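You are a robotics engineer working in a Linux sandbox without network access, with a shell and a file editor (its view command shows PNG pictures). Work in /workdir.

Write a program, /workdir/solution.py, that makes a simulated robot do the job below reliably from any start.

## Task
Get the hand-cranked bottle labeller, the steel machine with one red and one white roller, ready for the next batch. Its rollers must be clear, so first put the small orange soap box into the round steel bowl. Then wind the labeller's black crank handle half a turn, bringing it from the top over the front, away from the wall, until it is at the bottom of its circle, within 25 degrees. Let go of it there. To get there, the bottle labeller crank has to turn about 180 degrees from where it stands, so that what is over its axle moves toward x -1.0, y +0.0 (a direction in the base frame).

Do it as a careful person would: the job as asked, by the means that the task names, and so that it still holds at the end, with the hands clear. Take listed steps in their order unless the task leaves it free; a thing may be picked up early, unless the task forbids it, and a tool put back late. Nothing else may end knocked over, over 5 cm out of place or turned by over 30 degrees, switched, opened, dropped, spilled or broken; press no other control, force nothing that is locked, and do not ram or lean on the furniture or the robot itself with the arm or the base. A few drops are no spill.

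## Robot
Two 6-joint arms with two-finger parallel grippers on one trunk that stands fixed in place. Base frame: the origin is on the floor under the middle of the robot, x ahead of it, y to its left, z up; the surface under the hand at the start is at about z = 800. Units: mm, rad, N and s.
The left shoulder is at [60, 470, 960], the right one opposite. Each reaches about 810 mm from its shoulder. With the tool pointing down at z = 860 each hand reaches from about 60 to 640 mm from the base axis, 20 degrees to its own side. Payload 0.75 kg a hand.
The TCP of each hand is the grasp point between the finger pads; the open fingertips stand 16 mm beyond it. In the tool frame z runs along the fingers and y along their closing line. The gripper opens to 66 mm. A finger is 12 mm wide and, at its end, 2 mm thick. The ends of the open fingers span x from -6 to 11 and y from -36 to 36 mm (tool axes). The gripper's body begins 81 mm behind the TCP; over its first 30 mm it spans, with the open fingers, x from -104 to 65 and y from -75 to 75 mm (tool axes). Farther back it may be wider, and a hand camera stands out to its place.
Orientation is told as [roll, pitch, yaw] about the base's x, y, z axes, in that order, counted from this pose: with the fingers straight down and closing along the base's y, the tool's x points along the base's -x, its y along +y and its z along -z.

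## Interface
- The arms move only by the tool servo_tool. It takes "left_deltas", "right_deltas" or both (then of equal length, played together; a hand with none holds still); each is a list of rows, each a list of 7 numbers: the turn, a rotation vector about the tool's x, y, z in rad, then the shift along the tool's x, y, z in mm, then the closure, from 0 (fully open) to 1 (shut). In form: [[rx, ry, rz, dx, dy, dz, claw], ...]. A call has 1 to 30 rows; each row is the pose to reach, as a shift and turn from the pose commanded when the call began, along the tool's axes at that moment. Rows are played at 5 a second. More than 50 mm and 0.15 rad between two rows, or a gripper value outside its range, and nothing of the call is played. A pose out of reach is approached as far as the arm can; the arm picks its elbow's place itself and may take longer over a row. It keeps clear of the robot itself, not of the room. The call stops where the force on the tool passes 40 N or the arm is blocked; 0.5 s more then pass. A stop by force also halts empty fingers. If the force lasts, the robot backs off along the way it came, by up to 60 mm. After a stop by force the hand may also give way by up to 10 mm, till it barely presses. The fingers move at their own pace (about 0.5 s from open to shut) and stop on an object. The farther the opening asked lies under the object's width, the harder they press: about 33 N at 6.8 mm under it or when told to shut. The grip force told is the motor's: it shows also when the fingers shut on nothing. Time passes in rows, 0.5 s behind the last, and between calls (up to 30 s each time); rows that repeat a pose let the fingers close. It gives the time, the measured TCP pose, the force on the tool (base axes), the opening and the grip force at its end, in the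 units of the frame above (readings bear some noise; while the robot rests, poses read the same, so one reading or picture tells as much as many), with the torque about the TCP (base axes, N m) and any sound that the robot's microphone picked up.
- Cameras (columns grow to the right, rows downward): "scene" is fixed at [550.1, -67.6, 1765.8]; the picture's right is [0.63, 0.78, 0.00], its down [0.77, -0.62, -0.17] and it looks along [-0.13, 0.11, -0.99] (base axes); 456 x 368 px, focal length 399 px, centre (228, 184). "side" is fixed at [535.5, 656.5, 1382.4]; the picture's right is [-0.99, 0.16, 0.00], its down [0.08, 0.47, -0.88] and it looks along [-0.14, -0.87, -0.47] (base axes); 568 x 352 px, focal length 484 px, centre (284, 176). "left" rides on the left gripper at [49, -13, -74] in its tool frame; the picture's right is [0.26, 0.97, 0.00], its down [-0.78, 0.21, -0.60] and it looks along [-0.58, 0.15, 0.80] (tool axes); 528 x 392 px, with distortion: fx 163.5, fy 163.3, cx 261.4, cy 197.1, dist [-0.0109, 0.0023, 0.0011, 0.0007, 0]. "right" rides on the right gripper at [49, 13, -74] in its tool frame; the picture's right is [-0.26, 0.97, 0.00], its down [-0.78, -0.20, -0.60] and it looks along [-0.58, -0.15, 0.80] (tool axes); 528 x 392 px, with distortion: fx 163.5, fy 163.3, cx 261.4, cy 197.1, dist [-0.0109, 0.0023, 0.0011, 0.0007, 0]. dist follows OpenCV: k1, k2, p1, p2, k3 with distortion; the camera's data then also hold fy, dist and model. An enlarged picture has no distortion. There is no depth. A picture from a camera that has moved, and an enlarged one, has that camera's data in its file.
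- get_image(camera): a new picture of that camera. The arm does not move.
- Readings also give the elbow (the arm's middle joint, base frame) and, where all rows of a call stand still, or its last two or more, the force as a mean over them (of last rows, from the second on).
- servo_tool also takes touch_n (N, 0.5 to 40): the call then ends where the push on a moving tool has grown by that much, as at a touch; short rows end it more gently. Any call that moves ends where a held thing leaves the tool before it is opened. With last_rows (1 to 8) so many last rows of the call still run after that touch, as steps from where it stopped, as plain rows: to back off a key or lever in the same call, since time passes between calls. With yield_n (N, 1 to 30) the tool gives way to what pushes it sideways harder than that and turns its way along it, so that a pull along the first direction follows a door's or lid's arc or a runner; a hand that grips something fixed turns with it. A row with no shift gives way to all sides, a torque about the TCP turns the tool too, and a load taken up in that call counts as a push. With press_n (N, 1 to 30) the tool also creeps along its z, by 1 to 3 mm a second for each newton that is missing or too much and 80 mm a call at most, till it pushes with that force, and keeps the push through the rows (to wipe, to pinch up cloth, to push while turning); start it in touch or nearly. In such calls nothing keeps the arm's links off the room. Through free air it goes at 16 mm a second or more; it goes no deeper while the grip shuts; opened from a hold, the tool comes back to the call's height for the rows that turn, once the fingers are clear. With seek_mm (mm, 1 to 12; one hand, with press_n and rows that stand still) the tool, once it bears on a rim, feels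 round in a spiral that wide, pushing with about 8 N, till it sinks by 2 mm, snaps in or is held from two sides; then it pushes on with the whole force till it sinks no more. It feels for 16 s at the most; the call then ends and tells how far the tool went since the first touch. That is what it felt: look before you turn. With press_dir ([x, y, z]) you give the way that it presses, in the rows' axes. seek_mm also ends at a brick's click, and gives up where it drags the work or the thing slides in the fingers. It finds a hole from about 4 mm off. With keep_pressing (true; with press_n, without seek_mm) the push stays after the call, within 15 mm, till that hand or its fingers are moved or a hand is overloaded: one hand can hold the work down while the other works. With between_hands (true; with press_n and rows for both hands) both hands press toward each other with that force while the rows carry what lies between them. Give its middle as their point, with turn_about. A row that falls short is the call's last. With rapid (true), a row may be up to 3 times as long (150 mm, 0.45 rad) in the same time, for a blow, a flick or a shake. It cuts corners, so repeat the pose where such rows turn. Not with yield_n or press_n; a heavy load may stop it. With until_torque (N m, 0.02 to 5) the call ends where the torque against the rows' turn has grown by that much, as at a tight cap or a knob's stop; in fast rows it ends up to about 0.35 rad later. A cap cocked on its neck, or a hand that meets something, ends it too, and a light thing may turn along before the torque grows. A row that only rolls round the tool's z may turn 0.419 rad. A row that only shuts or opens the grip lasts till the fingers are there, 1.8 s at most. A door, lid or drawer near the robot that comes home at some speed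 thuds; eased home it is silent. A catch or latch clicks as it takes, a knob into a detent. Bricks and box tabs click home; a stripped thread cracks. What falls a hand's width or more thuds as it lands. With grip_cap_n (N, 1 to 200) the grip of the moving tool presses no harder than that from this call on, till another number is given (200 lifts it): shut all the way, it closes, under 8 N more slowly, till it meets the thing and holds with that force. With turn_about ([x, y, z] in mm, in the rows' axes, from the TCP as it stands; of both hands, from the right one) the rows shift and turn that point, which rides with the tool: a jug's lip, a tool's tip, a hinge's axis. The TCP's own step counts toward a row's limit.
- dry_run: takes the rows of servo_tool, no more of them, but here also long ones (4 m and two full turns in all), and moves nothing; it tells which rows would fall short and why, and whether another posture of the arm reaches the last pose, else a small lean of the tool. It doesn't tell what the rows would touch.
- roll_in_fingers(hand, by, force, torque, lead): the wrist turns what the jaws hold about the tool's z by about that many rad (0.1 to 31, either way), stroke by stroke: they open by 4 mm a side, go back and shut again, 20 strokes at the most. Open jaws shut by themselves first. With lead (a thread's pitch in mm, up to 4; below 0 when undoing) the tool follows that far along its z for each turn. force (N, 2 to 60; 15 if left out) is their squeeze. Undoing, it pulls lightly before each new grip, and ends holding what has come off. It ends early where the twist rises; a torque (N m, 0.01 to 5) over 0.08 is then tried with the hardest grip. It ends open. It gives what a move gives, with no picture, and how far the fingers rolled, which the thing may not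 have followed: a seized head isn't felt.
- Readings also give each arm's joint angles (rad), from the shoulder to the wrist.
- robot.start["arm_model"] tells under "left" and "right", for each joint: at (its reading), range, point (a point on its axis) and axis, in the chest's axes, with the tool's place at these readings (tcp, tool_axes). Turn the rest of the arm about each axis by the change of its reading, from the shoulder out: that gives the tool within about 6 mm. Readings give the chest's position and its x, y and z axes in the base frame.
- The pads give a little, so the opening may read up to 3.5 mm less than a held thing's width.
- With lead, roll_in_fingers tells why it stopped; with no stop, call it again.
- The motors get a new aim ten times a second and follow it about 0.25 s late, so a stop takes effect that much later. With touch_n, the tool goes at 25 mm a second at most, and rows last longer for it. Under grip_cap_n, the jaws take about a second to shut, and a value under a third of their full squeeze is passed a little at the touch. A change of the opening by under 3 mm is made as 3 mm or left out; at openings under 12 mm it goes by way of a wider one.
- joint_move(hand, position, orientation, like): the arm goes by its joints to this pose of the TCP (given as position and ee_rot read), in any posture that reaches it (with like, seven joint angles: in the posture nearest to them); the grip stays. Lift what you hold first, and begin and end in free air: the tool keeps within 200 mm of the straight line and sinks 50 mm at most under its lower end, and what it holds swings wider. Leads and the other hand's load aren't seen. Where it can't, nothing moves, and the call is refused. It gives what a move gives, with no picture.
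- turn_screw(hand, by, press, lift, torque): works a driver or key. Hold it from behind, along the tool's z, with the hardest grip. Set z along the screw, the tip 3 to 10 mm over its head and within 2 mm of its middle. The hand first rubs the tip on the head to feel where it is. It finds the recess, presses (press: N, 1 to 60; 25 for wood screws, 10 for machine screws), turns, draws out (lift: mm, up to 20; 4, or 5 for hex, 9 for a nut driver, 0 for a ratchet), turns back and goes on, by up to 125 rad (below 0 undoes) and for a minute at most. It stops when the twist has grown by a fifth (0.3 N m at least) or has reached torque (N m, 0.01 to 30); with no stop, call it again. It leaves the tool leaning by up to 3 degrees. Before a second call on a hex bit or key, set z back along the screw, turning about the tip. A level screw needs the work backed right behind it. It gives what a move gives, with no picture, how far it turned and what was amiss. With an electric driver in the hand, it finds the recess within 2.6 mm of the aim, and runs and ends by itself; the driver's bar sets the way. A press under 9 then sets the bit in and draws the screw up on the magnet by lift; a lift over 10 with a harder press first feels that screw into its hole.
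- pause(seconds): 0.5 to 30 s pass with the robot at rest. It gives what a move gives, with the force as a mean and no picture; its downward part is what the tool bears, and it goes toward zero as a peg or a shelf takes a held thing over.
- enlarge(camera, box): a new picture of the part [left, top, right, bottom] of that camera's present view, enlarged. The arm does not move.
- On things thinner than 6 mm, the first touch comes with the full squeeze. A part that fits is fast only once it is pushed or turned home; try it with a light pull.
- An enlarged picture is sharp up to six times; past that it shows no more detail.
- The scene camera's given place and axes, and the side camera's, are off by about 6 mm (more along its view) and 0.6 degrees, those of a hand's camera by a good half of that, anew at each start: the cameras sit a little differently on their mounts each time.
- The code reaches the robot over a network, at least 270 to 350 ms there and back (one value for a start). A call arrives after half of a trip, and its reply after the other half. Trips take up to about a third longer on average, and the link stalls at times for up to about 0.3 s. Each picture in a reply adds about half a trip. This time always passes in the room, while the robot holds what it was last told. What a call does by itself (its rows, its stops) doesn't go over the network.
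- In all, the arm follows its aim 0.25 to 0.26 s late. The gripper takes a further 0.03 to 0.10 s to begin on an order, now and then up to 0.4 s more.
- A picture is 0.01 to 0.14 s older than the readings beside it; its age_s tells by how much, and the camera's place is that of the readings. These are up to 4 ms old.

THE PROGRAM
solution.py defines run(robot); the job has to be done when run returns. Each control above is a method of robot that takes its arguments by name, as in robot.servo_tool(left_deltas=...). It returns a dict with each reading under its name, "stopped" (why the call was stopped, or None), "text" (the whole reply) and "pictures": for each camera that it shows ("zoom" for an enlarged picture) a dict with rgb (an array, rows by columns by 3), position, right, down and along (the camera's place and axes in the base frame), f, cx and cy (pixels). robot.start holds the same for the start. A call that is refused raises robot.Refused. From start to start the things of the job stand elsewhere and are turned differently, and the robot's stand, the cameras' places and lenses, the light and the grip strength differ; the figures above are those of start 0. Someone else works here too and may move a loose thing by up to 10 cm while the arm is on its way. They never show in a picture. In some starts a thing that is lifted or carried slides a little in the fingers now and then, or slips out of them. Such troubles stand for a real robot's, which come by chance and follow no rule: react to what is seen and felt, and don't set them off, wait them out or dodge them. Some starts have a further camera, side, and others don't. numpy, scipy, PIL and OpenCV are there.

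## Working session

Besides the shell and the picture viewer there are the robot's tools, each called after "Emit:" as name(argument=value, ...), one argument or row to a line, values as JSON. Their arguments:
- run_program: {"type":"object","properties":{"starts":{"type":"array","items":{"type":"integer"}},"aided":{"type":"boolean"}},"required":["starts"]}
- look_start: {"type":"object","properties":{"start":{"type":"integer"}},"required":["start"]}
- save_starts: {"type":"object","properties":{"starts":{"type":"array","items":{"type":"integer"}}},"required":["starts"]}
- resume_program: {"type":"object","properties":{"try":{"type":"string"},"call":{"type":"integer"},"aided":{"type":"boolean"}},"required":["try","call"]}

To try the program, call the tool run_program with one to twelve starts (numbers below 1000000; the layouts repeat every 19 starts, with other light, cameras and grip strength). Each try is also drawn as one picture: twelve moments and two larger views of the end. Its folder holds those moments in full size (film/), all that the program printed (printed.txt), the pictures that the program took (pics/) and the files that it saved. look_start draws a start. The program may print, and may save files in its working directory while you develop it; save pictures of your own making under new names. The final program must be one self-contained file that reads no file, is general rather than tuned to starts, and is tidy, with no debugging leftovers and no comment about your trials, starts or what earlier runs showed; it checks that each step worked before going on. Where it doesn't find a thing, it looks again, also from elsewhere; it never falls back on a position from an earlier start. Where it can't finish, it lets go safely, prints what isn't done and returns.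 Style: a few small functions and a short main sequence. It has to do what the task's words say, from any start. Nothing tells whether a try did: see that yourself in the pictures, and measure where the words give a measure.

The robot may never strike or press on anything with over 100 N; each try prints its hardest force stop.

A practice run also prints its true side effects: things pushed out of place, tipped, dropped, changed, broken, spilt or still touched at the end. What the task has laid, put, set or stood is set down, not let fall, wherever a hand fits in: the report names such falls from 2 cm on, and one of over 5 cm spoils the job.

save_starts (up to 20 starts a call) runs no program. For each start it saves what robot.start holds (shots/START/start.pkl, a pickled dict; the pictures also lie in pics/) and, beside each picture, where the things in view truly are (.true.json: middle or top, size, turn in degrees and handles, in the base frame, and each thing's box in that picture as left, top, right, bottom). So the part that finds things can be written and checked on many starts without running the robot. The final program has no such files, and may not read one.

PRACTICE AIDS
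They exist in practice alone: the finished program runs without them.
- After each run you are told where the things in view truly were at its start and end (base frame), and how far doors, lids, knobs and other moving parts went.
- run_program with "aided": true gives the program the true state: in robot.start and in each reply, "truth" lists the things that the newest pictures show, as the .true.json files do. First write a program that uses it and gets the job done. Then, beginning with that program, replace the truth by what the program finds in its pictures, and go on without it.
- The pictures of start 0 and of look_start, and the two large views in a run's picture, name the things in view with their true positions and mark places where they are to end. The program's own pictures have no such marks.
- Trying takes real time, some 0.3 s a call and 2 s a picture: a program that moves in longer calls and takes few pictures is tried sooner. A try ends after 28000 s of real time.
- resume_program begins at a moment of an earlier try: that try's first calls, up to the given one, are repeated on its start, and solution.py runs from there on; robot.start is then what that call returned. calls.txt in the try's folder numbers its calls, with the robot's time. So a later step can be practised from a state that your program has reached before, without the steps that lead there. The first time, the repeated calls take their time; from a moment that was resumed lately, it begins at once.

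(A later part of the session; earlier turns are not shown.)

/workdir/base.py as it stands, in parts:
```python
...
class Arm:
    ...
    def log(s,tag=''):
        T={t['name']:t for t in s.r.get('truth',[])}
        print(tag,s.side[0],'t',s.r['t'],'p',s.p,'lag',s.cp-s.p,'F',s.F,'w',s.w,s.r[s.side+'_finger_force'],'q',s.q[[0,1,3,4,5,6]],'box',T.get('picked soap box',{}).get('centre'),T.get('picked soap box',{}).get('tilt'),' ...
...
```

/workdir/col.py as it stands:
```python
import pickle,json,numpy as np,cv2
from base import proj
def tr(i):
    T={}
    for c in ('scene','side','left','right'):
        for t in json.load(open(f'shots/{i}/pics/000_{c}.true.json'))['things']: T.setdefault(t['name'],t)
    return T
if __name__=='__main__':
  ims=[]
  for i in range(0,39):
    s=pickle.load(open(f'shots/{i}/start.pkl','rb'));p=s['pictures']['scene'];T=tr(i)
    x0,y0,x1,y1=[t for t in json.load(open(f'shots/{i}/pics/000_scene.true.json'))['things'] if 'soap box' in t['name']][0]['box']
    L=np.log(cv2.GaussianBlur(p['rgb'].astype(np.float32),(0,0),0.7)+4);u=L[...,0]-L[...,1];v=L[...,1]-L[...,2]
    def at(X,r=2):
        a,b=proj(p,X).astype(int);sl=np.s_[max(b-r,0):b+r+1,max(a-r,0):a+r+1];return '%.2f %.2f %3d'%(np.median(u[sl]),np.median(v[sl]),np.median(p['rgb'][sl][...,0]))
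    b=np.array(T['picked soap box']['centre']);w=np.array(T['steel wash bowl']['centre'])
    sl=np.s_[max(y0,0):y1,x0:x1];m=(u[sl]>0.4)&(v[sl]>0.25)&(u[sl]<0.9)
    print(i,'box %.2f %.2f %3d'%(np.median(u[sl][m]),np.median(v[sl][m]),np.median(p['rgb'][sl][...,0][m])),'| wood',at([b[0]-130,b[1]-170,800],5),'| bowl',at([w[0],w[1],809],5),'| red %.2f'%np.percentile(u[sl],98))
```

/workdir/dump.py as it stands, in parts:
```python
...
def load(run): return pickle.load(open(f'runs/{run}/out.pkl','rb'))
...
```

View /workdir/v/a.png

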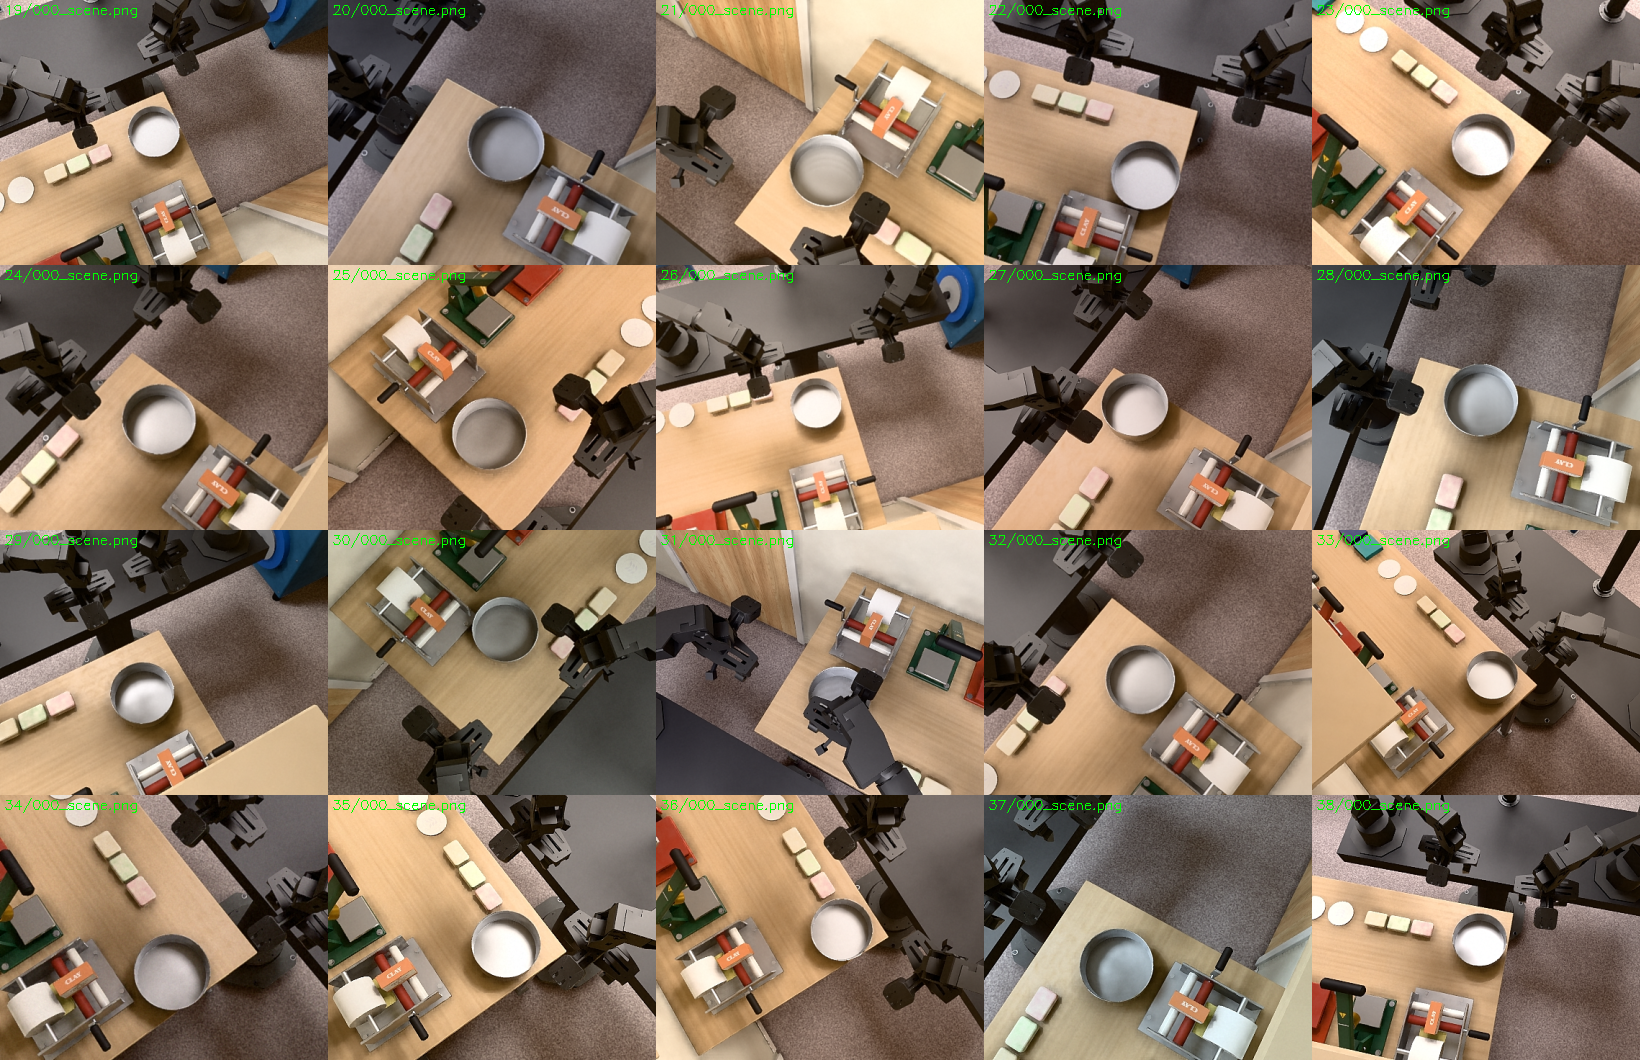

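```bash
cd /workdir && cat > per.py <<'E'
import cv2
import numpy as np
from scipy.optimize import least_squares
from scipy.spatial.transform import Rotation as Rot

X, Y, Z = np.eye(3)
TABLE = 800.0
AXLE_HEIGHT, RIM_HEIGHT = 75.0, 75.0
BOWL_RADIUS = 88.0
BOX_SIZE = np.array([85.0, 32.0, 60.0])
CRANK_RADIUS, HANDLE_OUT = 53.0, 137.0


def ring(n):
    a = np.arange(n) * 2 * np.pi / n
    return np.c_[np.cos(a), np.sin(a), np.zeros(n)]


def project(pic, points):
    """Pixels of base-frame points; those behind the camera fall far outside the picture."""
    d = np.asarray(points) - pic["position"]
    depth = np.maximum(d @ pic["along"], 1e-3)[..., None]
    uv = d @ np.c_[pic["right"], pic["down"]] / depth
    if "dist" in pic:
        r2 = np.minimum((uv ** 2).sum(-1, keepdims=True), 5)
        uv = uv * (1 + pic["dist"][0] * r2 + pic["dist"][1] * r2 ** 2)
    return uv * pic["f"] + [pic["cx"], pic["cy"]]


def log_colours(pic, blur=0.8):
    return np.log(cv2.GaussianBlur(pic["rgb"].astype(np.float32), (0, 0), blur) + 10)


def colours_at(pic, places, offsets):
    """Log red, green and blue at each offset from each place; NaN outside the picture."""
    uv = np.clip(project(pic, places[:, None] + offsets), -9, 9999).astype(np.float32)
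    rgb = cv2.remap(log_colours(pic), uv, None, cv2.INTER_LINEAR, borderValue=(np.nan,) * 3)
    return np.moveaxis(rgb, -1, 0)


def share(value, low, high):
    """How far the values are from low to high, as a mean over the last axis; unseen counts as 0."""
    return np.nan_to_num(np.clip((value - low) / (high - low), 0, 1)).mean(-1)


def labeller_score(pic, places):
    """A red roller with a white one in front of it, and nothing red around them."""
    roller = np.outer([-74, -62, -50, -38, 38, 50, 62, 74], Y) + 5 * Z
    r, g, b = colours_at(pic, places, np.r_[roller, roller - 40 * X, roller + 28 * X, [92 * Y, -92 * Y]])
    red = r - 2 * g + b
    return (share(red[:, :8], 0.2, 0.7) * share(b[:, 8:16] - b[:, :8], 0.4, 1.2)
            * (1 - share(red[:, 8:24], 0.2, 0.5)) ** 2 * (1 - 0.5 * share(red[:, 24:], 0.2, 0.5)))


def bowl_score(pic, places):
    """An edge all round the rim, with the same steel grey all over its inside."""
    rim = ring(36)
    r, g, b = colours_at(pic, places, np.r_[rim * (BOWL_RADIUS - 5), rim * (BOWL_RADIUS + 5), rim[::3] * 60])
    warm = r - b
    edge = abs(g[:, 36:72] - g[:, :36]) / 2 + abs(warm[:, 36:72] - warm[:, :36])
    grey = np.nan_to_num(np.percentile(np.diff(log_colours(pic)[..., ::-2]), 15))
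    return share(edge, 0.05, 0.3) * (1 - share(np.c_[warm[:, :36], warm[:, 72:]] - grey, 0.15, 0.4))


def search(pic, score, near, span):
    """The place at the height of near, and within span of it, that scores best."""
    for reach, step in ((span, 6), (6, 1.5)):
        s = np.arange(-reach, reach + 1, step)
        places = near + np.stack(np.meshgrid(s, s, 0), -1).reshape(-1, 3)
        scores = score(pic, places)
        near = places[np.argmax(scores)]
    return near, scores.max()
E
cat > t1.py <<'E'
import pickle,sys,time
from per import *
from col import tr
np.set_printoptions(precision=0,suppress=True)
for i in range(39):
    s=pickle.load(open(f'shots/{i}/start.pkl','rb'));T=tr(i);o=f'{i:2d}'
    for c in sys.argv[1:]:
        p=s['pictures'][c];t=time.time()
        m,ms=search(p,labeller_score,np.array([550,0,875.]),420)
        b,bs=search(p,bowl_score,np.array([450,0,875.]),420)
        o+=f" | {c} m {(m-T['bottle labeller crank']['pivot'])[:2]} {ms:.2f} b {(b-T['steel wash bowl']['centre'])[:2]} {bs:.2f}"
    print(o,round(time.time()-t,2))
E
python t1.py scene side left
```

```text
 0 | scene m [-4. -4.] 0.86 b [ 8. -6.] 0.99 | side m [ -37. -298.] 0.23 b [ 3. -3.] 0.87 | left m [-12. -44.] 0.11 b [ -9. -21.] 0.70 0.17
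 1 | scene m [-2. -7.] 0.52 b [6. 0.] 0.89 | side m [ -54. -342.] 0.22 b [12.  2.] 0.83 | left m [  16. -196.] 0.00 b [ 342. -282.] 0.43 0.16
 2 | scene m [ 0. -7.] 0.67 b [ 6. -3.] 0.93 | side m [ -6. -26.] 0.22 b [-3.  0.] 0.88 | left m [-22. -42.] 0.09 b [ 264. -254.] 0.45 0.16
 3 | scene m [-18.  -8.] 0.46 b [-4. -7.] 0.90 | side m [ -46. -310.] 0.17 b [-3. 16.] 0.83 | left m [ 10. -10.] 0.09 b [-189.  370.] 0.43 0.16
 4 | scene m [-2. -8.] 0.75 b [ 8. -8.] 0.97 | side m [ -8. -10.] 0.36 b [-6. 12.] 0.90 | left m [   2. -160.] 0.14 b [258. -82.] 0.41 0.16
 5 | scene m [  2. -15.] 0.80 b [  1. -11.] 0.93 | side m [ -4. -26.] 0.38 b [-0. -5.] 0.74 | left m [ 32. -51.] 0.08 b [ -4. -22.] 0.52 0.18
 6 | scene m [-6.  8.] 0.87 b [-4.  8.] 0.99 | side m [ -1. -24.] 0.33 b [6. 0.] 0.85 | left m [-7. 84.] 0.22 b [ 204. -194.] 0.41 0.17
 7 | scene m [-16. -14.] 0.64 b [-2. -2.] 0.92 | side m [ -48. -336.] 0.30 b [ 0. 17.] 0.76 | left m [ 56. -32.] 0.25 b [16.  0.] 0.45 0.17
 8 | scene m [-4. -4.] 0.97 b [ 6. -2.] 1.00 | side m [  -4. -301.] 0.34 b [3. 4.] 0.99 | left m [ -18. -136.] 0.10 b [-8.  6.] 0.71 0.16
 9 | scene m [ 8. 10.] 0.73 b [16.  6.] 0.84 | side m [ -2. -14.] 0.19 b [-2.  5.] 0.86 | left m [58. 60.] 0.01 b [ 284. -204.] 0.50 0.17
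10 | scene m [-10. -14.] 0.62 b [ -6. -14.] 0.99 | side m [   0. -342.] 0.37 b [1. 2.] 0.89 | left m [-574. -346.] 0.00 b [182.   2.] 0.39 0.18
11 | scene m [-2. -4.] 0.71 b [-1.  2.] 0.84 | side m [ 102. -391.] 0.28 b [-4.  7.] 0.78 | left m [-38.  17.] 0.25 b [-170.  464.] 0.43 0.16
12 | scene m [1. 3.] 0.75 b [3. 7.] 0.96 | side m [-10. -26.] 0.54 b [ -3. -14.] 0.85 | left m [-29.  26.] 0.22 b [-126.  445.] 0.41 0.17
13 | scene m [-8.  5.] 0.80 b [6. 2.] 0.94 | side m [   4. -340.] 0.38 b [3. 8.] 0.87 | left m [-34. 110.] 0.18 b [ 154. -172.] 0.48 0.16
14 | scene m [-4. -6.] 0.94 b [ 4. -6.] 0.95 | side m [ -2. -24.] 0.25 b [0. 4.] 0.96 | left m [-19.  98.] 0.25 b [-2.  6.] 0.74 0.17
15 | scene m [-13.  -2.] 0.73 b [-7. -4.] 0.88 | side m [-12. -34.] 0.16 b [-10.  -6.] 0.85 | left m [ 30. -12.] 0.11 b [ 214. -233.] 0.43 0.18
16 | scene m [-4.  0.] 0.76 b [10.  8.] 0.86 | side m [  0. -13.] 0.36 b [6. 3.] 0.88 | left m [-36. -54.] 0.06 b [-30. -33.] 0.56 0.16
17 | scene m [5. 4.] 0.70 b [1. 0.] 0.84 | side m [ -4. -24.] 0.69 b [ 2. -6.] 0.97 | left m [-10. -16.] 0.02 b [ 2. 17.] 0.75 0.16
18 | scene m [8. 0.] 0.67 b [16.  3.] 0.92 | side m [ -1. -13.] 0.37 b [10.  6.] 0.81 | left m [-13.  10.] 0.06 b [194. -94.] 0.41 0.17
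19 | scene m [-16.   4.] 0.83 b [-4.  0.] 0.99 | side m [  8. -25.] 0.39 b [10. -2.] 0.87 | left m [ -14. -157.] 0.07 b [-10. -15.] 0.62 0.16
20 | scene m [-18.   5.] 1.00 b [-10.   8.] 0.98 | side m [ -1. -40.] 0.25 b [-0. -8.] 0.96 | left m [ 29. -36.] 0.25 b [20.  0.] 0.65 0.21
21 | scene m [-10.  -7.] 0.65 b [-9. -9.] 0.98 | side m [ -2. -20.] 0.26 b [ 4. -3.] 0.82 | left m [  -2. -160.] 0.02 b [-134.  393.] 0.47 0.16
22 | scene m [12. -1.] 1.00 b [15.  6.] 0.98 | side m [ -32. -338.] 0.38 b [4. 5.] 0.85 | left m [ -12. -124.] 0.21 b [ 156. -110.] 0.51 0.16
23 | scene m [ -4. -12.] 0.86 b [ 9. -1.] 0.97 | side m [-22. -25.] 0.28 b [-14.  -1.] 0.91 | left m [ -2. -30.] 0.18 b [168. -96.] 0.47 0.17
24 | scene m [-11. -10.] 0.75 b [ -2. -11.] 0.91 | side m [ -5. -22.] 0.43 b [-4. -6.] 0.83 | left m [ 25. -56.] 0.12 b [-89. 367.] 0.38 0.17
25 | scene m [5. 5.] 0.62 b [6. 4.] 0.96 | side m [ -48. -338.] 0.17 b [8. 8.] 0.78 | left m [  0. -31.] 0.12 b [-176.  416.] 0.36 0.16
26 | scene m [-10.   2.] 0.62 b [-2.  4.] 0.93 | side m [  -4. -346.] 0.25 b [-1. -7.] 0.85 | left m [  24. -134.] 0.05 b [269. -78.] 0.46 0.17
27 | scene m [-10.  -2.] 0.87 b [ -3. -10.] 0.90 | side m [ -38. -337.] 0.18 b [10. -2.] 0.90 | left m [11. 82.] 0.19 b [ 4. -0.] 0.55 0.17
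28 | scene m [-6.  4.] 1.00 b [-6. -4.] 0.96 | side m [ -7. -20.] 0.53 b [-4.  5.] 0.90 | left m [   5. -158.] 0.19 b [  2. -12.] 0.55 0.17
29 | scene m [-8. -8.] 0.77 b [ 6. -4.] 0.92 | side m [-1. 86.] 0.19 b [-2.  0.] 0.81 | left m [-13. -25.] 0.20 b [ 198. -184.] 0.42 0.17
30 | scene m [-6.  5.] 0.51 b [-6.  4.] 0.83 | side m [ 124. -492.] 0.21 b [ -4. -10.] 0.81 | left m [-26.   8.] 0.12 b [346. 229.] 0.39 0.17
31 | scene m [ -8. -16.] 1.00 b [  3. -10.] 0.65 | side m [ -8. -18.] 0.80 b [4. 2.] 0.97 | left m [-23.  24.] 0.13 b [267. -52.] 0.54 0.18
32 | scene m [-6. -4.] 0.80 b [ 6. -2.] 0.99 | side m [ -8. -19.] 0.31 b [-3. -1.] 0.86 | left m [-32. 110.] 0.18 b [-188.  438.] 0.44 0.16
33 | scene m [-12.   0.] 0.59 b [4. 8.] 0.94 | side m [-16. -19.] 0.20 b [-4.  4.] 0.83 | left m [-24. 110.] 0.13 b [-10.   3.] 0.58 0.17
34 | scene m [-10.  -2.] 0.90 b [2. 6.] 0.93 | side m [ -2. -28.] 0.22 b [-1. -0.] 0.85 | left m [ 26. -24.] 0.25 b [16.  2.] 0.57 0.17
35 | scene m [  2. -18.] 0.74 b [ 10. -10.] 0.98 | side m [ -7. -32.] 0.24 b [-2. -4.] 0.74 | left m [  -8. -181.] 0.11 b [-23. -50.] 0.56 0.17
36 | scene m [-14.   4.] 0.66 b [-4.  5.] 0.99 | side m [ -16. -332.] 0.45 b [ 2. 10.] 0.89 | left m [-34.   0.] 0.08 b [266. -91.] 0.47 0.18
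37 | scene m [-8.  2.] 0.72 b [-2. -2.] 0.96 | side m [ 4. -8.] 0.36 b [13.  8.] 0.80 | left m [-16. 116.] 0.18 b [ 174. -129.] 0.52 0.17
38 | scene m [-4. -2.] 0.90 b [0. 3.] 0.98 | side m [  4. -36.] 0.29 b [  4. -10.] 0.84 | left m [   6. -186.] 0.11 b [ 314. -190.] 0.52 0.17
```

```bash
cd /workdir && cat >> per.py <<'E'


SIDES = ring(24)[:, :2]
BOX_CORNERS = np.array(np.meshgrid(*[[-0.5, 0.5]] * 3)).reshape(3, -1).T * BOX_SIZE
HANDLE_SHAPE = np.concatenate([ring(16)[:, [0, 2, 1]] * r + y * Y for r, y in ((6.5, -30), (10, -26.5), (10, 26.5), (6.5, 30))])


def outlines(masks):
    """The convex outline, told by its extent toward each side, of every fair-sized whole blob."""
    for mask in masks:
        mask = cv2.morphologyEx(mask.astype(np.uint8), cv2.MORPH_OPEN, np.ones((3, 3)))
        for blob in cv2.findContours(mask, cv2.RETR_EXTERNAL, cv2.CHAIN_APPROX_NONE)[0]:
            blob = blob[:, 0]
            if len(blob) > 50 and blob.min() > 0 and (blob.max(0) + 1 < mask.shape[::-1]).all():
                yield (blob @ SIDES.T).max(0) + 0.5


def fit_outline(pic, outline, shape, place, turn, slack):
    """Shifts and turns a shape, within slack, till it has this outline. Gives misfit, place and turn."""
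    size = (outline[:12] + outline[12:]).mean()

    def pose(v):
        return place + v[:3] * slack[:3], Rot.from_rotvec(v[3:] * slack[3:]).as_matrix() @ turn

    def misfit(v):
        p, R = pose(v)
        return np.r_[((project(pic, p + shape @ R.T) @ SIDES.T).max(0) - outline) / (0.4 + size / 70), v]

    best = least_squares(misfit, np.zeros(6), loss="soft_l1", max_nfev=25)
    return (best.cost, *pose(best.x))


def place_of(pic, outline, shape, turn):
    """Roughly where a shape must be to show this large there."""
    u = (outline[[0, 6]] - outline[[12, 18]]) / 2
    ray = pic["along"] + np.c_[pic["right"], pic["down"]] @ (u - [pic["cx"], pic["cy"]]) / pic["f"]
    place = pic["position"] + 300 * ray
    seen = np.ptp(project(pic, place + shape @ turn.T) @ SIDES.T, axis=0).mean()
    return pic["position"] + 300 * ray * seen / (2 * outline.mean())


def find_handle(pic, guesses):
    """The middle of the black handle, which is near one of the guesses; None if it isn't seen."""
    grey = log_colours(pic).mean(-1)
    fits = []
    for outline in outlines(grey < level for level in np.arange(3.3, 4.7, 0.2)):
        rough = place_of(pic, outline, HANDLE_SHAPE, np.eye(3))
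        guess = min(guesses, key=lambda g: np.linalg.norm(g - rough))
        if np.linalg.norm(guess - rough) < 0.5 * np.linalg.norm(guess - pic["position"]):
            fits.append(fit_outline(pic, outline, HANDLE_SHAPE, guess, np.eye(3), np.array([20, 20, 20, 0.06, 0.01, 0.06])))
    return sorted(fits, key=lambda f: f[0])
E
cat > t2.py <<'E'
import pickle,sys,time,glob
from per import *
np.set_printoptions(precision=1,suppress=True)
ims=[]
for f in sorted(glob.glob('runs/006*/out.pkl')):
    out,_=pickle.load(open(f,'rb'));now=None
    for tag,side,p,R,w,pic,truth in out:
        for t in truth:
            if 'crank' in t['name']: now=t
        if tag in sys.argv[1:]:
            H=np.array(now['handles'][0]);t=time.time();F=find_handle(pic,[H])
            print(f[5:-8],tag,now['now'],round(time.time()-t,2),len(F),' '.join(f'{c:.1f}{q-H}' for c,q,_ in F[:4]))
            im=np.ascontiguousarray(pic['rgb'][...,::-1])
            if F:
                c,q,Q=F[0];cv2.polylines(im,[(cv2.convexHull(project(pic,q+HANDLE_SHAPE@Q.T).astype(np.float32))*16).astype(np.int32)],True,(0,255,0),1,cv2.LINE_AA,4)
            ims.append(cv2.resize(im,(528,392)))
while len(ims)%3: ims.append(ims[0]*0)
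cv2.imwrite('v/a.png',np.vstack([np.hstack(ims[r:r+3]) for r in range(0,len(ims),3)]))
E
python t2.py h_pre h_back scenez2; python t2.py h_prez h_backz
```

```text
006_start0 h_pre -0.0 0.05 6 1.7[7.  0.1 0.5] 1.8[ 8.1 -0.4 -0.4] 2.8[10.6 -0.8 -2.9] 15.7[-10.9   4.4  23. ]
006_start0 h_back 140.8 0.04 4 3.4[ 7.7  2.5 -7.2] 26.4[-1.8  7.7  1.1] 41.2[-10.4  12.7   8.6] 55.6[-33.6  41.1  54.7]
006_start0 scenez2 140.8 0.13 17 1.2[  6.2  -3.4 -23.5] 1.3[  6.8  -2.9 -28.3] 16.5[ 11.4   0.2 -57.5] 46.2[ 19.3  50.6 -55.4]
006_start1 h_pre -0.0 0.05 5 3.9[ -3.8 -13.1  -7. ] 24.1[-20.1  -5.6  18.7] 25.9[  1.4 -15.6 -17.1] 26.5[-12.   -8.6  10.4]
006_start1 h_back 135.4 0.04 4 3.0[-10.8 -12.6  -3.8] 3.4[ -9.6 -14.4  -6.4] 52.3[-40.9  26.4  43. ] 54.2[-38.   14.7  27.6]
006_start1 scenez2 135.4 0.12 16 3.0[  3.6  -7.  -15. ] 3.3[ 2.9 -6.8 -3.8] 3.5[ 2.6 -6.4  3.7] 4.4[  3.8  -7.2 -19.8]
006_start11 h_pre -0.0 0.05 7 2.4[17.6  8.3  1.2] 2.5[17.   8.5  1.9] 2.8[15.3  8.9  3.1] 3.2[20.8  7.3 -1.4]
006_start11 h_back 155.9 0.05 5 3.3[20.2  6.   5.7] 3.8[21.9  4.6  3. ] 20.4[29.7  1.5 -4.4] 40.9[-22.8  30.2  52.7]
006_start11 scenez2 155.9 0.05 6 52.6[ 68.3 -49.1 298.7] 54.5[ 15.  -58.1 -32.6] 61.5[ -62.3 -254.8   -1.4] 70.9[  83.6 -154.   -13.5]
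006_start13 h_pre 0.0 0.05 6 2.2[ 6.8 -0.3  1.4] 2.8[ 7.6 -0.6  0.8] 12.1[-13.4   4.4  24.5] 12.9[-11.7   4.   22.7]
006_start13 h_back 144.4 0.04 4 3.1[ 8.6 -3.1  3.6] 3.3[ 7.5 -1.9  5.2] 36.6[-30.2  29.3  50. ] 37.0[-8.5  6.5 17.3]
006_start13 scenez2 144.4 0.14 20 3.2[ -1.1   8.  -38.7] 3.7[ -0.5   5.1 -26.1] 3.9[ -1.3   8.7 -42.6] 5.2[ -1.8  11.6 -57.1]
006_start3 h_pre -0.0 0.04 5 1.2[-1.9 -2.8 -5.9] 2.8[ 0.  -3.2 -7.8] 3.3[ 1.8 -4.  -9.9] 18.8[-17.4   1.8  18.1]
006_start3 h_back 126.3 0.04 5 1.7[-3.  -2.1 -9.1] 1.9[ -2.4  -2.9 -10.6] 23.8[  3.5  -5.  -14.1] 55.6[-29.9  34.2  38. ]
006_start3 scenez2 126.3 0.04 5 8.1[-10.2 -10.8 -26.3] 21.6[-11.5 -14.2 -48.8] 63.0[  37.8 -125.5 -102.6] 80.1[ 95.9 -91.1  23.1]
006_start5 h_pre -0.0 0.06 6 3.5[ 2.9 11.2  3.8] 4.0[ 4.5 10.9  2.3] 14.7[-14.2  14.1  25.5] 16.8[-15.5  14.5  26.8]
006_start5 h_back 128.6 0.05 5 1.3[-2.7 12.2 -7.1] 2.1[-3.4 13.1 -5.3] 19.4[  1.2  10.9 -10.4] 45.7[-27.8  34.2  32.9]
006_start5 scenez2 128.6 0.11 15 2.2[  1.5 -14.3   8. ] 2.2[  2.1 -14.4   1.9] 2.7[  3.8 -14.9 -12. ] 3.1[  3.  -14.8  -5.9]
006_start0 h_prez -0.0 0.06 7 1.5[5.8 0.9 1.5] 1.5[6.2 0.7 1.1] 16.7[-12.    4.9  23.5] 17.7[-10.9   4.7  22.1]
006_start0 h_backz 140.8 0.03 3 3.1[ 6.   4.2 -4.5] 43.5[-28.7  33.4  43.6] 58.8[-33.6  39.4  52.1]
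006_start1 h_prez -0.0 0.05 5 4.0[ -5.8 -11.8  -4.9] 29.0[-44.6   8.   41.4] 31.7[-19.5  -5.5  18.7] 33.9[-11.5  -8.7   9.4]
006_start1 h_backz 135.4 0.01 0 
006_start11 h_prez -0.0 0.06 7 2.8[15.4  9.1  2.8] 2.9[17.2  8.6  1.5] 3.2[16.4  8.8  2. ] 3.2[17.6  8.5  1.1]
006_start11 h_backz 155.9 0.03 3 4.0[20.3  5.8  5.2] 24.0[16.3  9.5 12.9] 105.8[ 9.9 13.2 19.5]
006_start13 h_prez 0.0 0.04 6 1.7[4.4 1.2 3.6] 2.4[5.  0.9 2.9] 2.5[5.6 0.6 2.3] 3.3[6.1 0.4 1.9]
006_start13 h_backz 144.4 0.02 3 1.9[ 6.7 -0.8  6.3] 10.9[5.2 0.9 9.6] 47.8[-33.3  34.5  56.6]
006_start3 h_prez -0.0 0.04 5 1.6[-2.4 -2.4 -5.5] 1.9[-2.1 -2.5 -6. ] 3.1[-0.1 -3.  -8.1] 21.0[-17.5   4.   17.4]
006_start3 h_backz 126.3 0.02 3 1.8[ -2.7  -2.2 -10.2] 6.9[-3.9 -0.5 -6.9] 54.4[-23.2  33.2  40.1]
006_start5 h_prez -0.0 0.05 7 1.5[-0.5 12.3  6.7] 2.0[ 0.  12.2  6.1] 2.6[ 0.4 12.   5.7] 3.2[ 2.7 11.8  3.6]
006_start5 h_backz 128.6 0.02 3 3.1[-3.9 13.7 -4.8] 21.0[-1.6 12.7 -7.1] 21.5[-4.9 15.3 -1.3]
```

View /workdir/v/a.png

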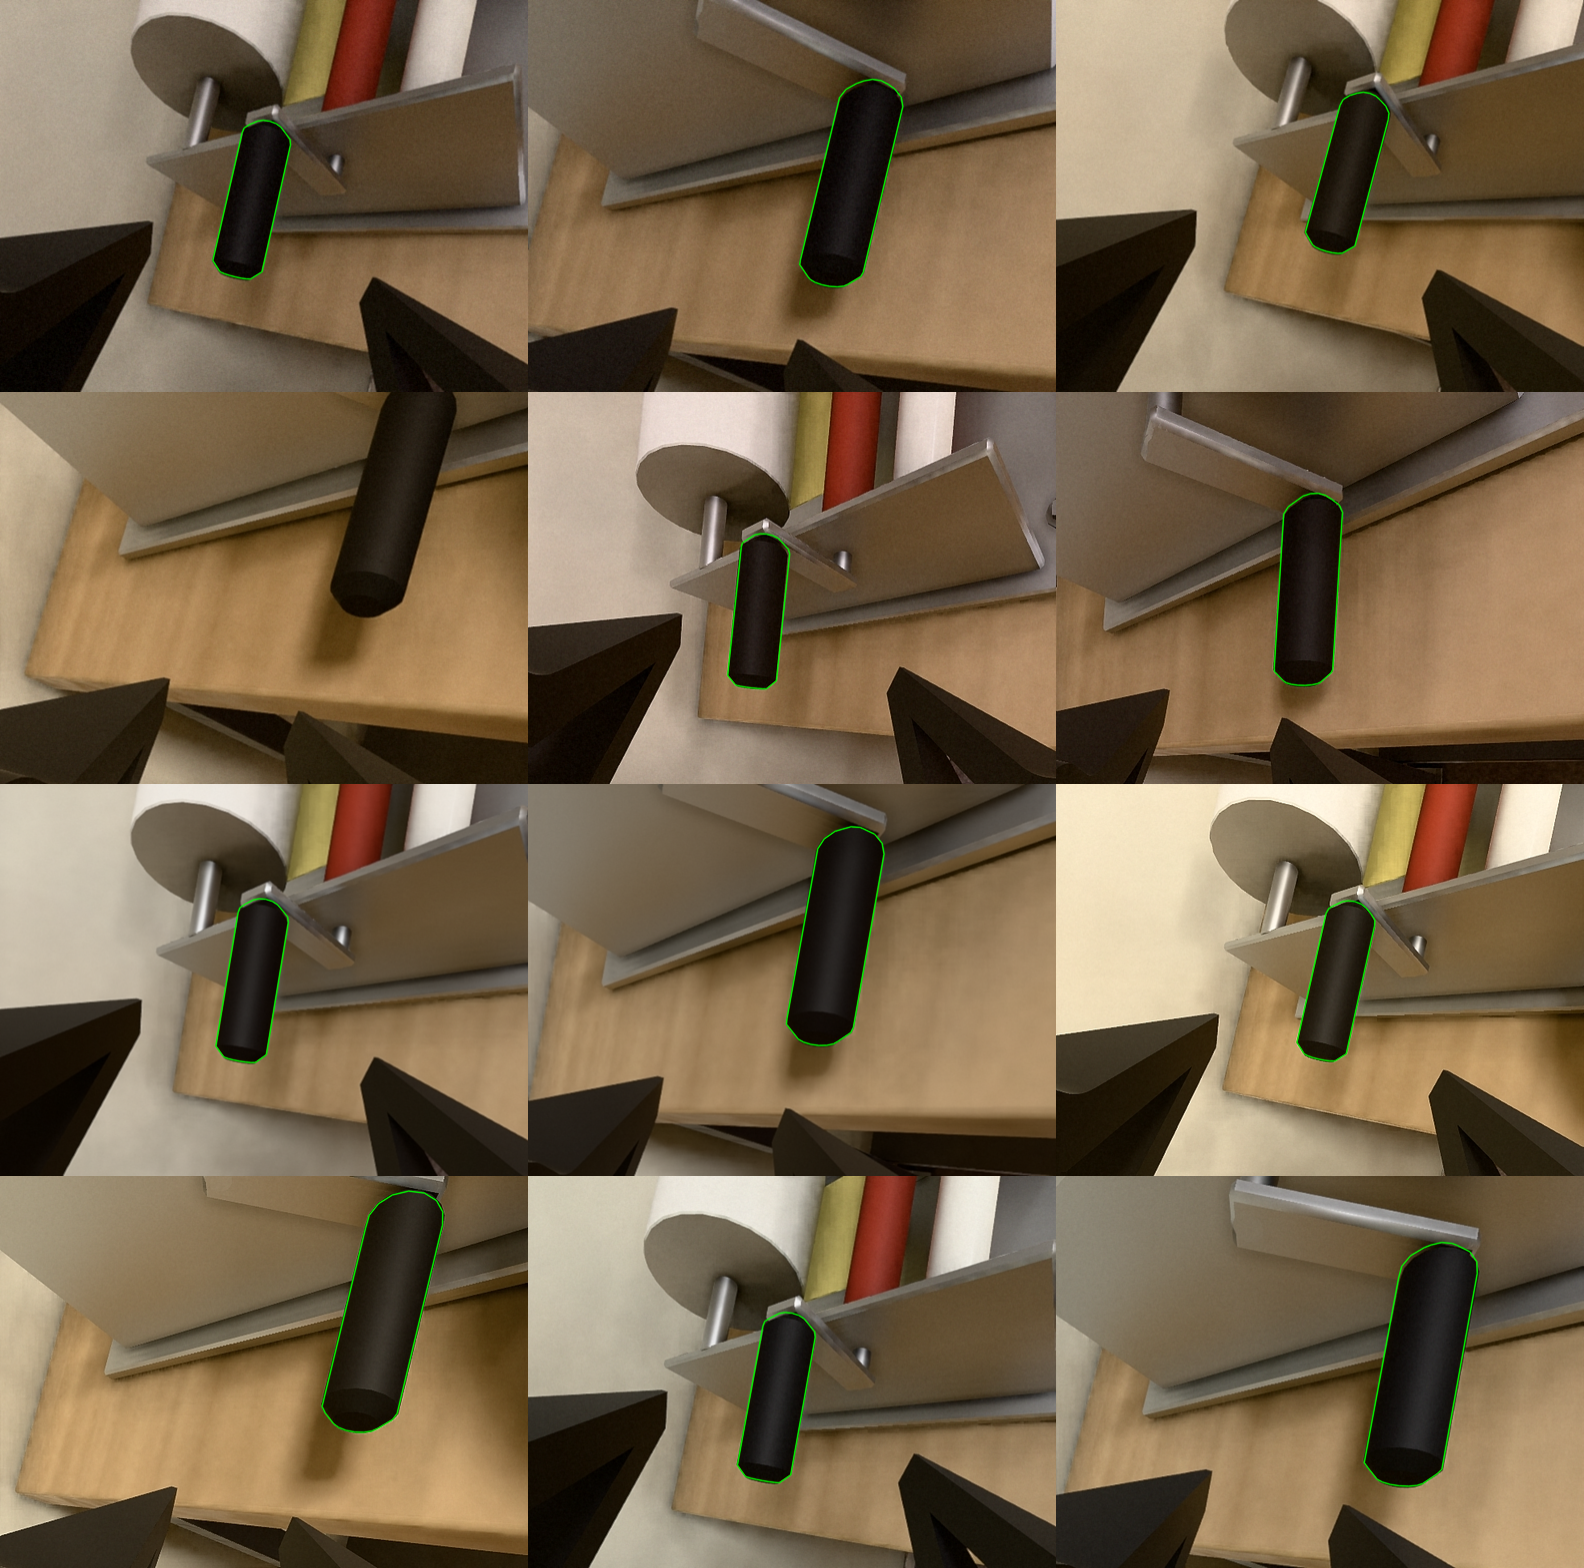

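```bash
cd /workdir && cat >> per.py <<'E'


RESTING = [Rot.from_euler("xyz", [roll, pitch, yaw], degrees=True).as_matrix()
           for roll, pitch in ((0, 0), (90, 0), (0, 90)) for yaw in (0, 45, 90, 135)]


def find_box(pic, near=None):
    """The middle and axes of the orange box, as it rests on the table or on the rollers; None if it isn't seen."""
    r, g, b = np.moveaxis(log_colours(pic), -1, 0)
    fits = []
    for outline in outlines((r - g > level) & (r - 2 * g + b < 0.35) for level in np.arange(0.2, 0.8, 0.07)):
        for turn in RESTING:
            guess = place_of(pic, outline, BOX_CORNERS, turn)
            height = abs(turn[2]) @ BOX_SIZE / 2 + TABLE + np.array([4, AXLE_HEIGHT + 12])
            ray = guess - pic["position"]
            stretch = min((height - pic["position"][2]) / ray[2], key=lambda k: abs(k - 1))
            if 0.7 < stretch < 1.4:
                fits.append(fit_outline(pic, outline, BOX_CORNERS, pic["position"] + stretch * ray, turn, np.array([60, 60, 8, 0.06, 0.06, 1])))
    return sorted(fits, key=lambda f: f[0])
E
cat > t3.py <<'E'
import pickle,sys,time,glob
from per import *
np.set_printoptions(precision=0,suppress=True)
ims=[]
def desc(F,B): return ' '.join(f'{c:.1f}{q-B}u{np.argmax(abs(Q[2]))}y{(np.degrees(np.arctan2(Q[1,0],Q[0,0]))+90)%180-90:.0f}' for c,q,Q in F[:1]+[f for f in F if np.linalg.norm(f[1]-F[0][1])>25 or abs(f[2][:,1]@F[0][2][:,1])<0.9][:1])
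for f in sorted(glob.glob('runs/00[67]*/out.pkl')):
    out,_=pickle.load(open(f,'rb'));now=None;o=f[5:-8]
    for tag,side,p,R,w,pic,truth in out:
        for t in truth:
            if 'soap box' in t['name']: now=t
        if tag in sys.argv[1:]:
            B=np.array(now['centre']);t=time.time();F=find_box(pic)
            o+=f' | {tag} {time.time()-t:.1f}s '+desc(F,B)
            im=np.ascontiguousarray(pic['rgb'][...,::-1])
            if F:
                c,q,Q=F[0];cv2.polylines(im,[(cv2.convexHull(project(pic,q+BOX_CORNERS@Q.T).astype(np.float32))*16).astype(np.int32)],True,(0,255,0),1,cv2.LINE_AA,4)
            ims.append(cv2.resize(im,(264,196),interpolation=cv2.INTER_AREA))
    print(o)
while len(ims)%6: ims.append(ims[0]*0)
cv2.imwrite('v/a.png',np.vstack([np.hstack(ims[r:r+6]) for r in range(0,len(ims),6)]))
E
python t3.py scenez scene3 up;  python t3.py box_pre box_near
```

```text
006_start0 | scenez 0.3s 0.8[ 5. -4. -2.]u2y1 3.1[ 18.  -6. -77.]u2y1 | up 0.9s 3.6[7. 9. 8.]u2y53 12.0[2591. -556.  -10.]u1y-85 | scene3 0.7s 3.6[  1.  -5. -11.]u2y49 5.7[ 12. -15.  90.]u0y8
006_start1 | scenez 0.8s 34.4[ 32.  32. -89.]u0y-40 47.1[  5. -26.  -5.]u1y-1 | up 0.7s 1.8[ 6.  9. -2.]u2y46 5.9[-9. -4. 28.]u0y64 | scene3 1.3s 2.6[  1.  -4. -10.]u2y46 7.7[12.  4. 87.]u0y61
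006_start11 | scenez 0.4s 58.2[  3. -20.  -8.]u1y-6 59.3[ -5. -10.  23.]u1y-7 | up 2.5s 2.4[1. 1. 1.]u2y-50 15.2[ 599. -265.   16.]u0y81 | scene3 1.3s 3.4[ 4. -2. -1.]u2y-55 4.3[-8. 33. 92.]u0y-46
006_start13 | scenez 0.4s 48.1[-2. 12. 19.]u0y31 48.3[ -6.  22. -98.]u1y5 | up 0.6s 2.1[-3.  3.  9.]u0y26 18.3[102. 382. 100.]u2y44 | scene3 0.7s 8.7[0. 5. 5.]u0y-85 8.9[ -4.   5. -24.]u2y48
006_start3 | scenez 0.4s 42.5[ 15.  25. -93.]u0y77 43.3[-14. -51. -92.]u1y-7 | up 0.5s 2.1[-3.  5.  9.]u2y46 15.8[849. -43. -42.]u2y8 | scene3 1.2s 2.8[-10.  -7. -11.]u2y48 7.9[14.  9. 83.]u0y79
006_start5 | scenez 0.3s 55.7[  3. -24.  20.]u0y-13 61.6[ 21. -47. -90.]u1y-7 | up 1.0s 2.3[-3. 10.  5.]u2y55 10.0[1239. -283.  -16.]u2y-6 | scene3 0.4s 1.7[  1. -14.  -8.]u2y53 6.2[ 8. -3. 87.]u0y43
007_start12 | scenez 0.3s 4.5[  6.   1. -12.]u2y1 4.8[ 25.  -0. -51.]u2y-1 | up 0.5s 2.3[ 0.  3. -7.]u2y51 16.8[ 21. 937. 101.]u0y85 | scene3 0.9s 10.8[ 8.  8. -5.]u2y51 14.7[-14.   8.  89.]u0y-85
007_start14 | scenez 0.3s 2.7[ -3.   3. -76.]u2y1 6.4[-1. -4. 12.]u0y9 | up 0.7s 2.1[6. 6. 1.]u2y53 7.9[ 18.  15. -31.]u2y52 | scene3 0.6s 8.2[-0. -2.  7.]u0y-78 9.3[-12.   1. -28.]u2y52
007_start15 | scenez 0.4s 58.2[ 22. -42. -77.]u0y54 69.2[ -1.  14. -10.]u1y2 | up 0.8s 1.0[13. 13. -5.]u2y49 13.2[445. -92.  60.]u2y-20 | scene3 0.5s 3.6[-7. -1. -7.]u2y51 7.2[ -2. -22.  88.]u0y-3
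007_start16 | scenez 0.3s 37.4[ 2.  1. 15.]u0y33 38.9[ 2. -0. 16.]u0y-35 | up 0.8s 2.3[11. -2. -8.]u2y53 15.1[401. 501. 103.]u0y1 | scene3 0.8s 3.7[ 7.  4. -7.]u2y53 7.9[ 4. -8. 90.]u0y26
007_start17 | scenez 0.3s 1.9[ 13.  -1. -16.]u2y2 2.0[-7.  1. 13.]u0y-15 | up 0.5s 2.0[ 4. -5. -6.]u2y54 21.3[291.  62. -10.]u2y30 | scene3 0.5s 5.9[ 7.  3. -4.]u2y62 9.1[-20.  -5.  89.]u0y-77
007_start18 | scenez 0.3s 50.5[ 12. -20.  46.]u1y87 54.2[ 11. -19.  57.]u2y89 | up 0.4s 2.0[  6.  -1. -11.]u2y42 26.6[ 26.   7. -57.]u2y37 | scene3 0.6s 6.3[  8.   2. -27.]u2y42 7.5[24.  4. 87.]u0y81
007_start2 | scenez 0.3s 54.7[ 10. -29. -12.]u1y-2 57.5[ 11. -18.  15.]u0y-10 | up 0.7s 1.4[ 8. 14. -7.]u2y45 3.8[-8. -1. 23.]u0y36 | scene3 1.0s 8.0[10. -1.  6.]u0y50 8.2[  5.  -5. -18.]u2y47
007_start4 | scenez 0.2s 44.0[ 118.  121. -100.]u0y20 52.3[ 122.  125. -126.]u0y-3 | up 0.7s 1.4[-0.  4.  2.]u2y48 13.6[ 979. -252.  -17.]u1y2 | scene3 0.5s 2.7[  4.  -9. -11.]u2y49 4.7[ 20. -11.  90.]u0y84
007_start6 | scenez 0.3s 10.6[  1.   6. -79.]u2y-6 11.0[-7.  7. 14.]u0y10 | up 0.4s 2.4[ 8. -5. -8.]u2y49 28.1[ 25.   3. -46.]u2y46 | scene3 0.7s 5.7[-10.  11. -20.]u2y46 7.0[-5. 10.  8.]u0y66
007_start7 | scenez 0.5s 51.9[ -1. -66. -94.]u1y-7 52.5[ -9. -18.  15.]u0y4 | up 0.8s 2.6[ 5. -1. -1.]u2y52 5.8[ -7. -14.  27.]u0y-66 | scene3 1.3s 5.5[-8. -5. -9.]u2y49 10.7[-14. -15. -40.]u2y50
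007_start8 | scenez 0.3s 3.2[ 5. -3. -1.]u2y-1 5.4[ 20. -18. -72.]u2y-1 | up 0.5s 1.8[ 8. 13. -1.]u2y59 19.9[231. 295.  -5.]u0y-19 | scene3 0.7s 1.9[  5.  -6. -11.]u2y61 4.6[12.  1. 89.]u0y73
007_start9 | scenez 0.4s 59.4[  45.  -28. -101.]u0y33 60.3[ 43. -31. -73.]u0y41 | up 0.7s 2.5[-4. -0.  3.]u2y51 22.2[264. 530.  91.]u0y68 | scene3 0.6s 6.2[10. 16. -8.]u2y50 13.8[  1.  27. -46.]u2y50
006_start0 | box_pre 1.0s 11.1[ 433. -945. -113.]u1y-68 12.9[ 298.    2. -129.]u2y4 | box_near 1.1s 2.7[7. 3. 2.]u2y4 14.9[ 508. -363.   20.]u0y81
006_start1 | box_pre 1.1s 8.7[ 580. -911.    3.]u2y-41 15.8[  749. -1120.   -11.]u1y-54 | box_near 1.6s 13.4[ 158. -110. -110.]u1y-50 13.8[220. 305.  -6.]u1y-20
006_start11 | box_pre 0.9s 6.3[ 235.  329. -105.]u1y73 9.6[ 18.  14. -21.]u2y4 | box_near 0.7s 5.7[240. 371. -88.]u1y90 10.5[ 20.  14. -19.]u2y4
006_start13 | box_pre 1.3s 14.2[-6.  6.  1.]u2y-1 15.0[ 55.  -3. -47.]u0y-8 | box_near 1.4s 9.4[606. 596. -98.]u1y72 10.7[ 626.  611. -102.]u1y-30
006_start3 | box_pre 1.5s 12.6[201. 271. -27.]u1y68 13.9[ 606. -936.  -13.]u1y-51 | box_near 1.8s 16.1[200. 299.  -7.]u1y82 22.4[125.  91. -91.]u1y-46
006_start5 | box_pre 1.3s 2.9[-3. 16.  2.]u2y2 11.3[ 101. -466.  -37.]u1y-72 | box_near 1.7s 1.0[-8. 14.  4.]u2y2 16.2[ 181. -192. -115.]u1y-21
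007_start12 | box_pre 0.4s 22.8[ 19.  -4. -11.]u2y-6 25.4[-1.  2.  3.]u2y-2 | box_near 1.3s 11.5[292.   6. -93.]u2y6 13.7[312. -20. -42.]u1y41
007_start14 | box_pre 0.5s 3.5[15.  0. -2.]u2y1 13.0[ 44.  -4. -22.]u2y-4 | box_near 0.9s 4.9[9. 1. 2.]u2y0 11.7[410. -11. -90.]u2y-20
007_start15 | box_pre 1.1s 16.0[ 7. 14.  5.]u2y-0 20.7[ 554.  582. -100.]u1y-23 | box_near 1.2s 8.4[ 185. -623.  -88.]u1y-79 10.3[ 230. -708. -104.]u1y19
007_start16 | box_pre 1.2s 17.2[ 17. -13.  -6.]u2y-1 17.9[ 272. -790. -103.]u2y-87 | box_near 1.1s 14.7[ 561.  426. -128.]u1y-36 15.0[ 294. -838. -105.]u2y-81
007_start17 | box_pre 0.8s 22.5[ 137. -359.  -18.]u1y-57 23.8[258. 218. -52.]u1y59 | box_near 0.8s 14.8[ 34. -24. -27.]u2y-8 15.6[233. 228. -27.]u1y64
007_start18 | box_pre 1.3s 12.0[238. 246. -42.]u1y63 18.6[ 573. -368.   -8.]u1y-66 | box_near 1.2s 8.6[218. 258. -27.]u1y69 17.6[242. -22. -50.]u0y35
007_start2 | box_pre 1.0s 15.1[ 175. -340.  -13.]u1y-43 15.8[ 414. -701.   -2.]u2y-57 | box_near 1.5s 8.0[ 622.  541. -105.]u1y64 9.4[633. 675. -90.]u1y78
007_start4 | box_pre 1.5s 10.0[184. 262. -25.]u1y61 11.2[ 225. -696.  -92.]u1y-77 | box_near 1.3s 7.7[195. 297. -11.]u1y81 12.8[435. -30. -38.]u1y-21
007_start6 | box_pre 0.7s 4.9[16.  7.  8.]u2y2 18.0[ 72.  -3. -24.]u2y-11 | box_near 0.8s 5.9[20.  6.  1.]u2y0 11.1[ 249. -230. -105.]u1y-29
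007_start7 | box_pre 0.9s 9.9[222. 300. -36.]u1y74 18.0[244. 316. -43.]u1y78 | box_near 1.2s 7.0[197. 317. -20.]u1y79 9.0[218. 337. -24.]u1y85
007_start8 | box_pre 1.1s 2.6[ 4. 22. 13.]u2y2 7.6[30. 19. -7.]u2y-7 | box_near 1.0s 10.1[ 3. 23.  8.]u2y-3 11.6[ 243. -223. -128.]u1y-34
007_start9 | box_pre 0.6s 8.4[  1. -10. -25.]u2y0 16.6[ 22. -14. -44.]u0y-55 | box_near 1.1s 11.2[ -0. -10. -19.]u2y-0 25.1[-18.  -2.  -8.]u1y-19
```

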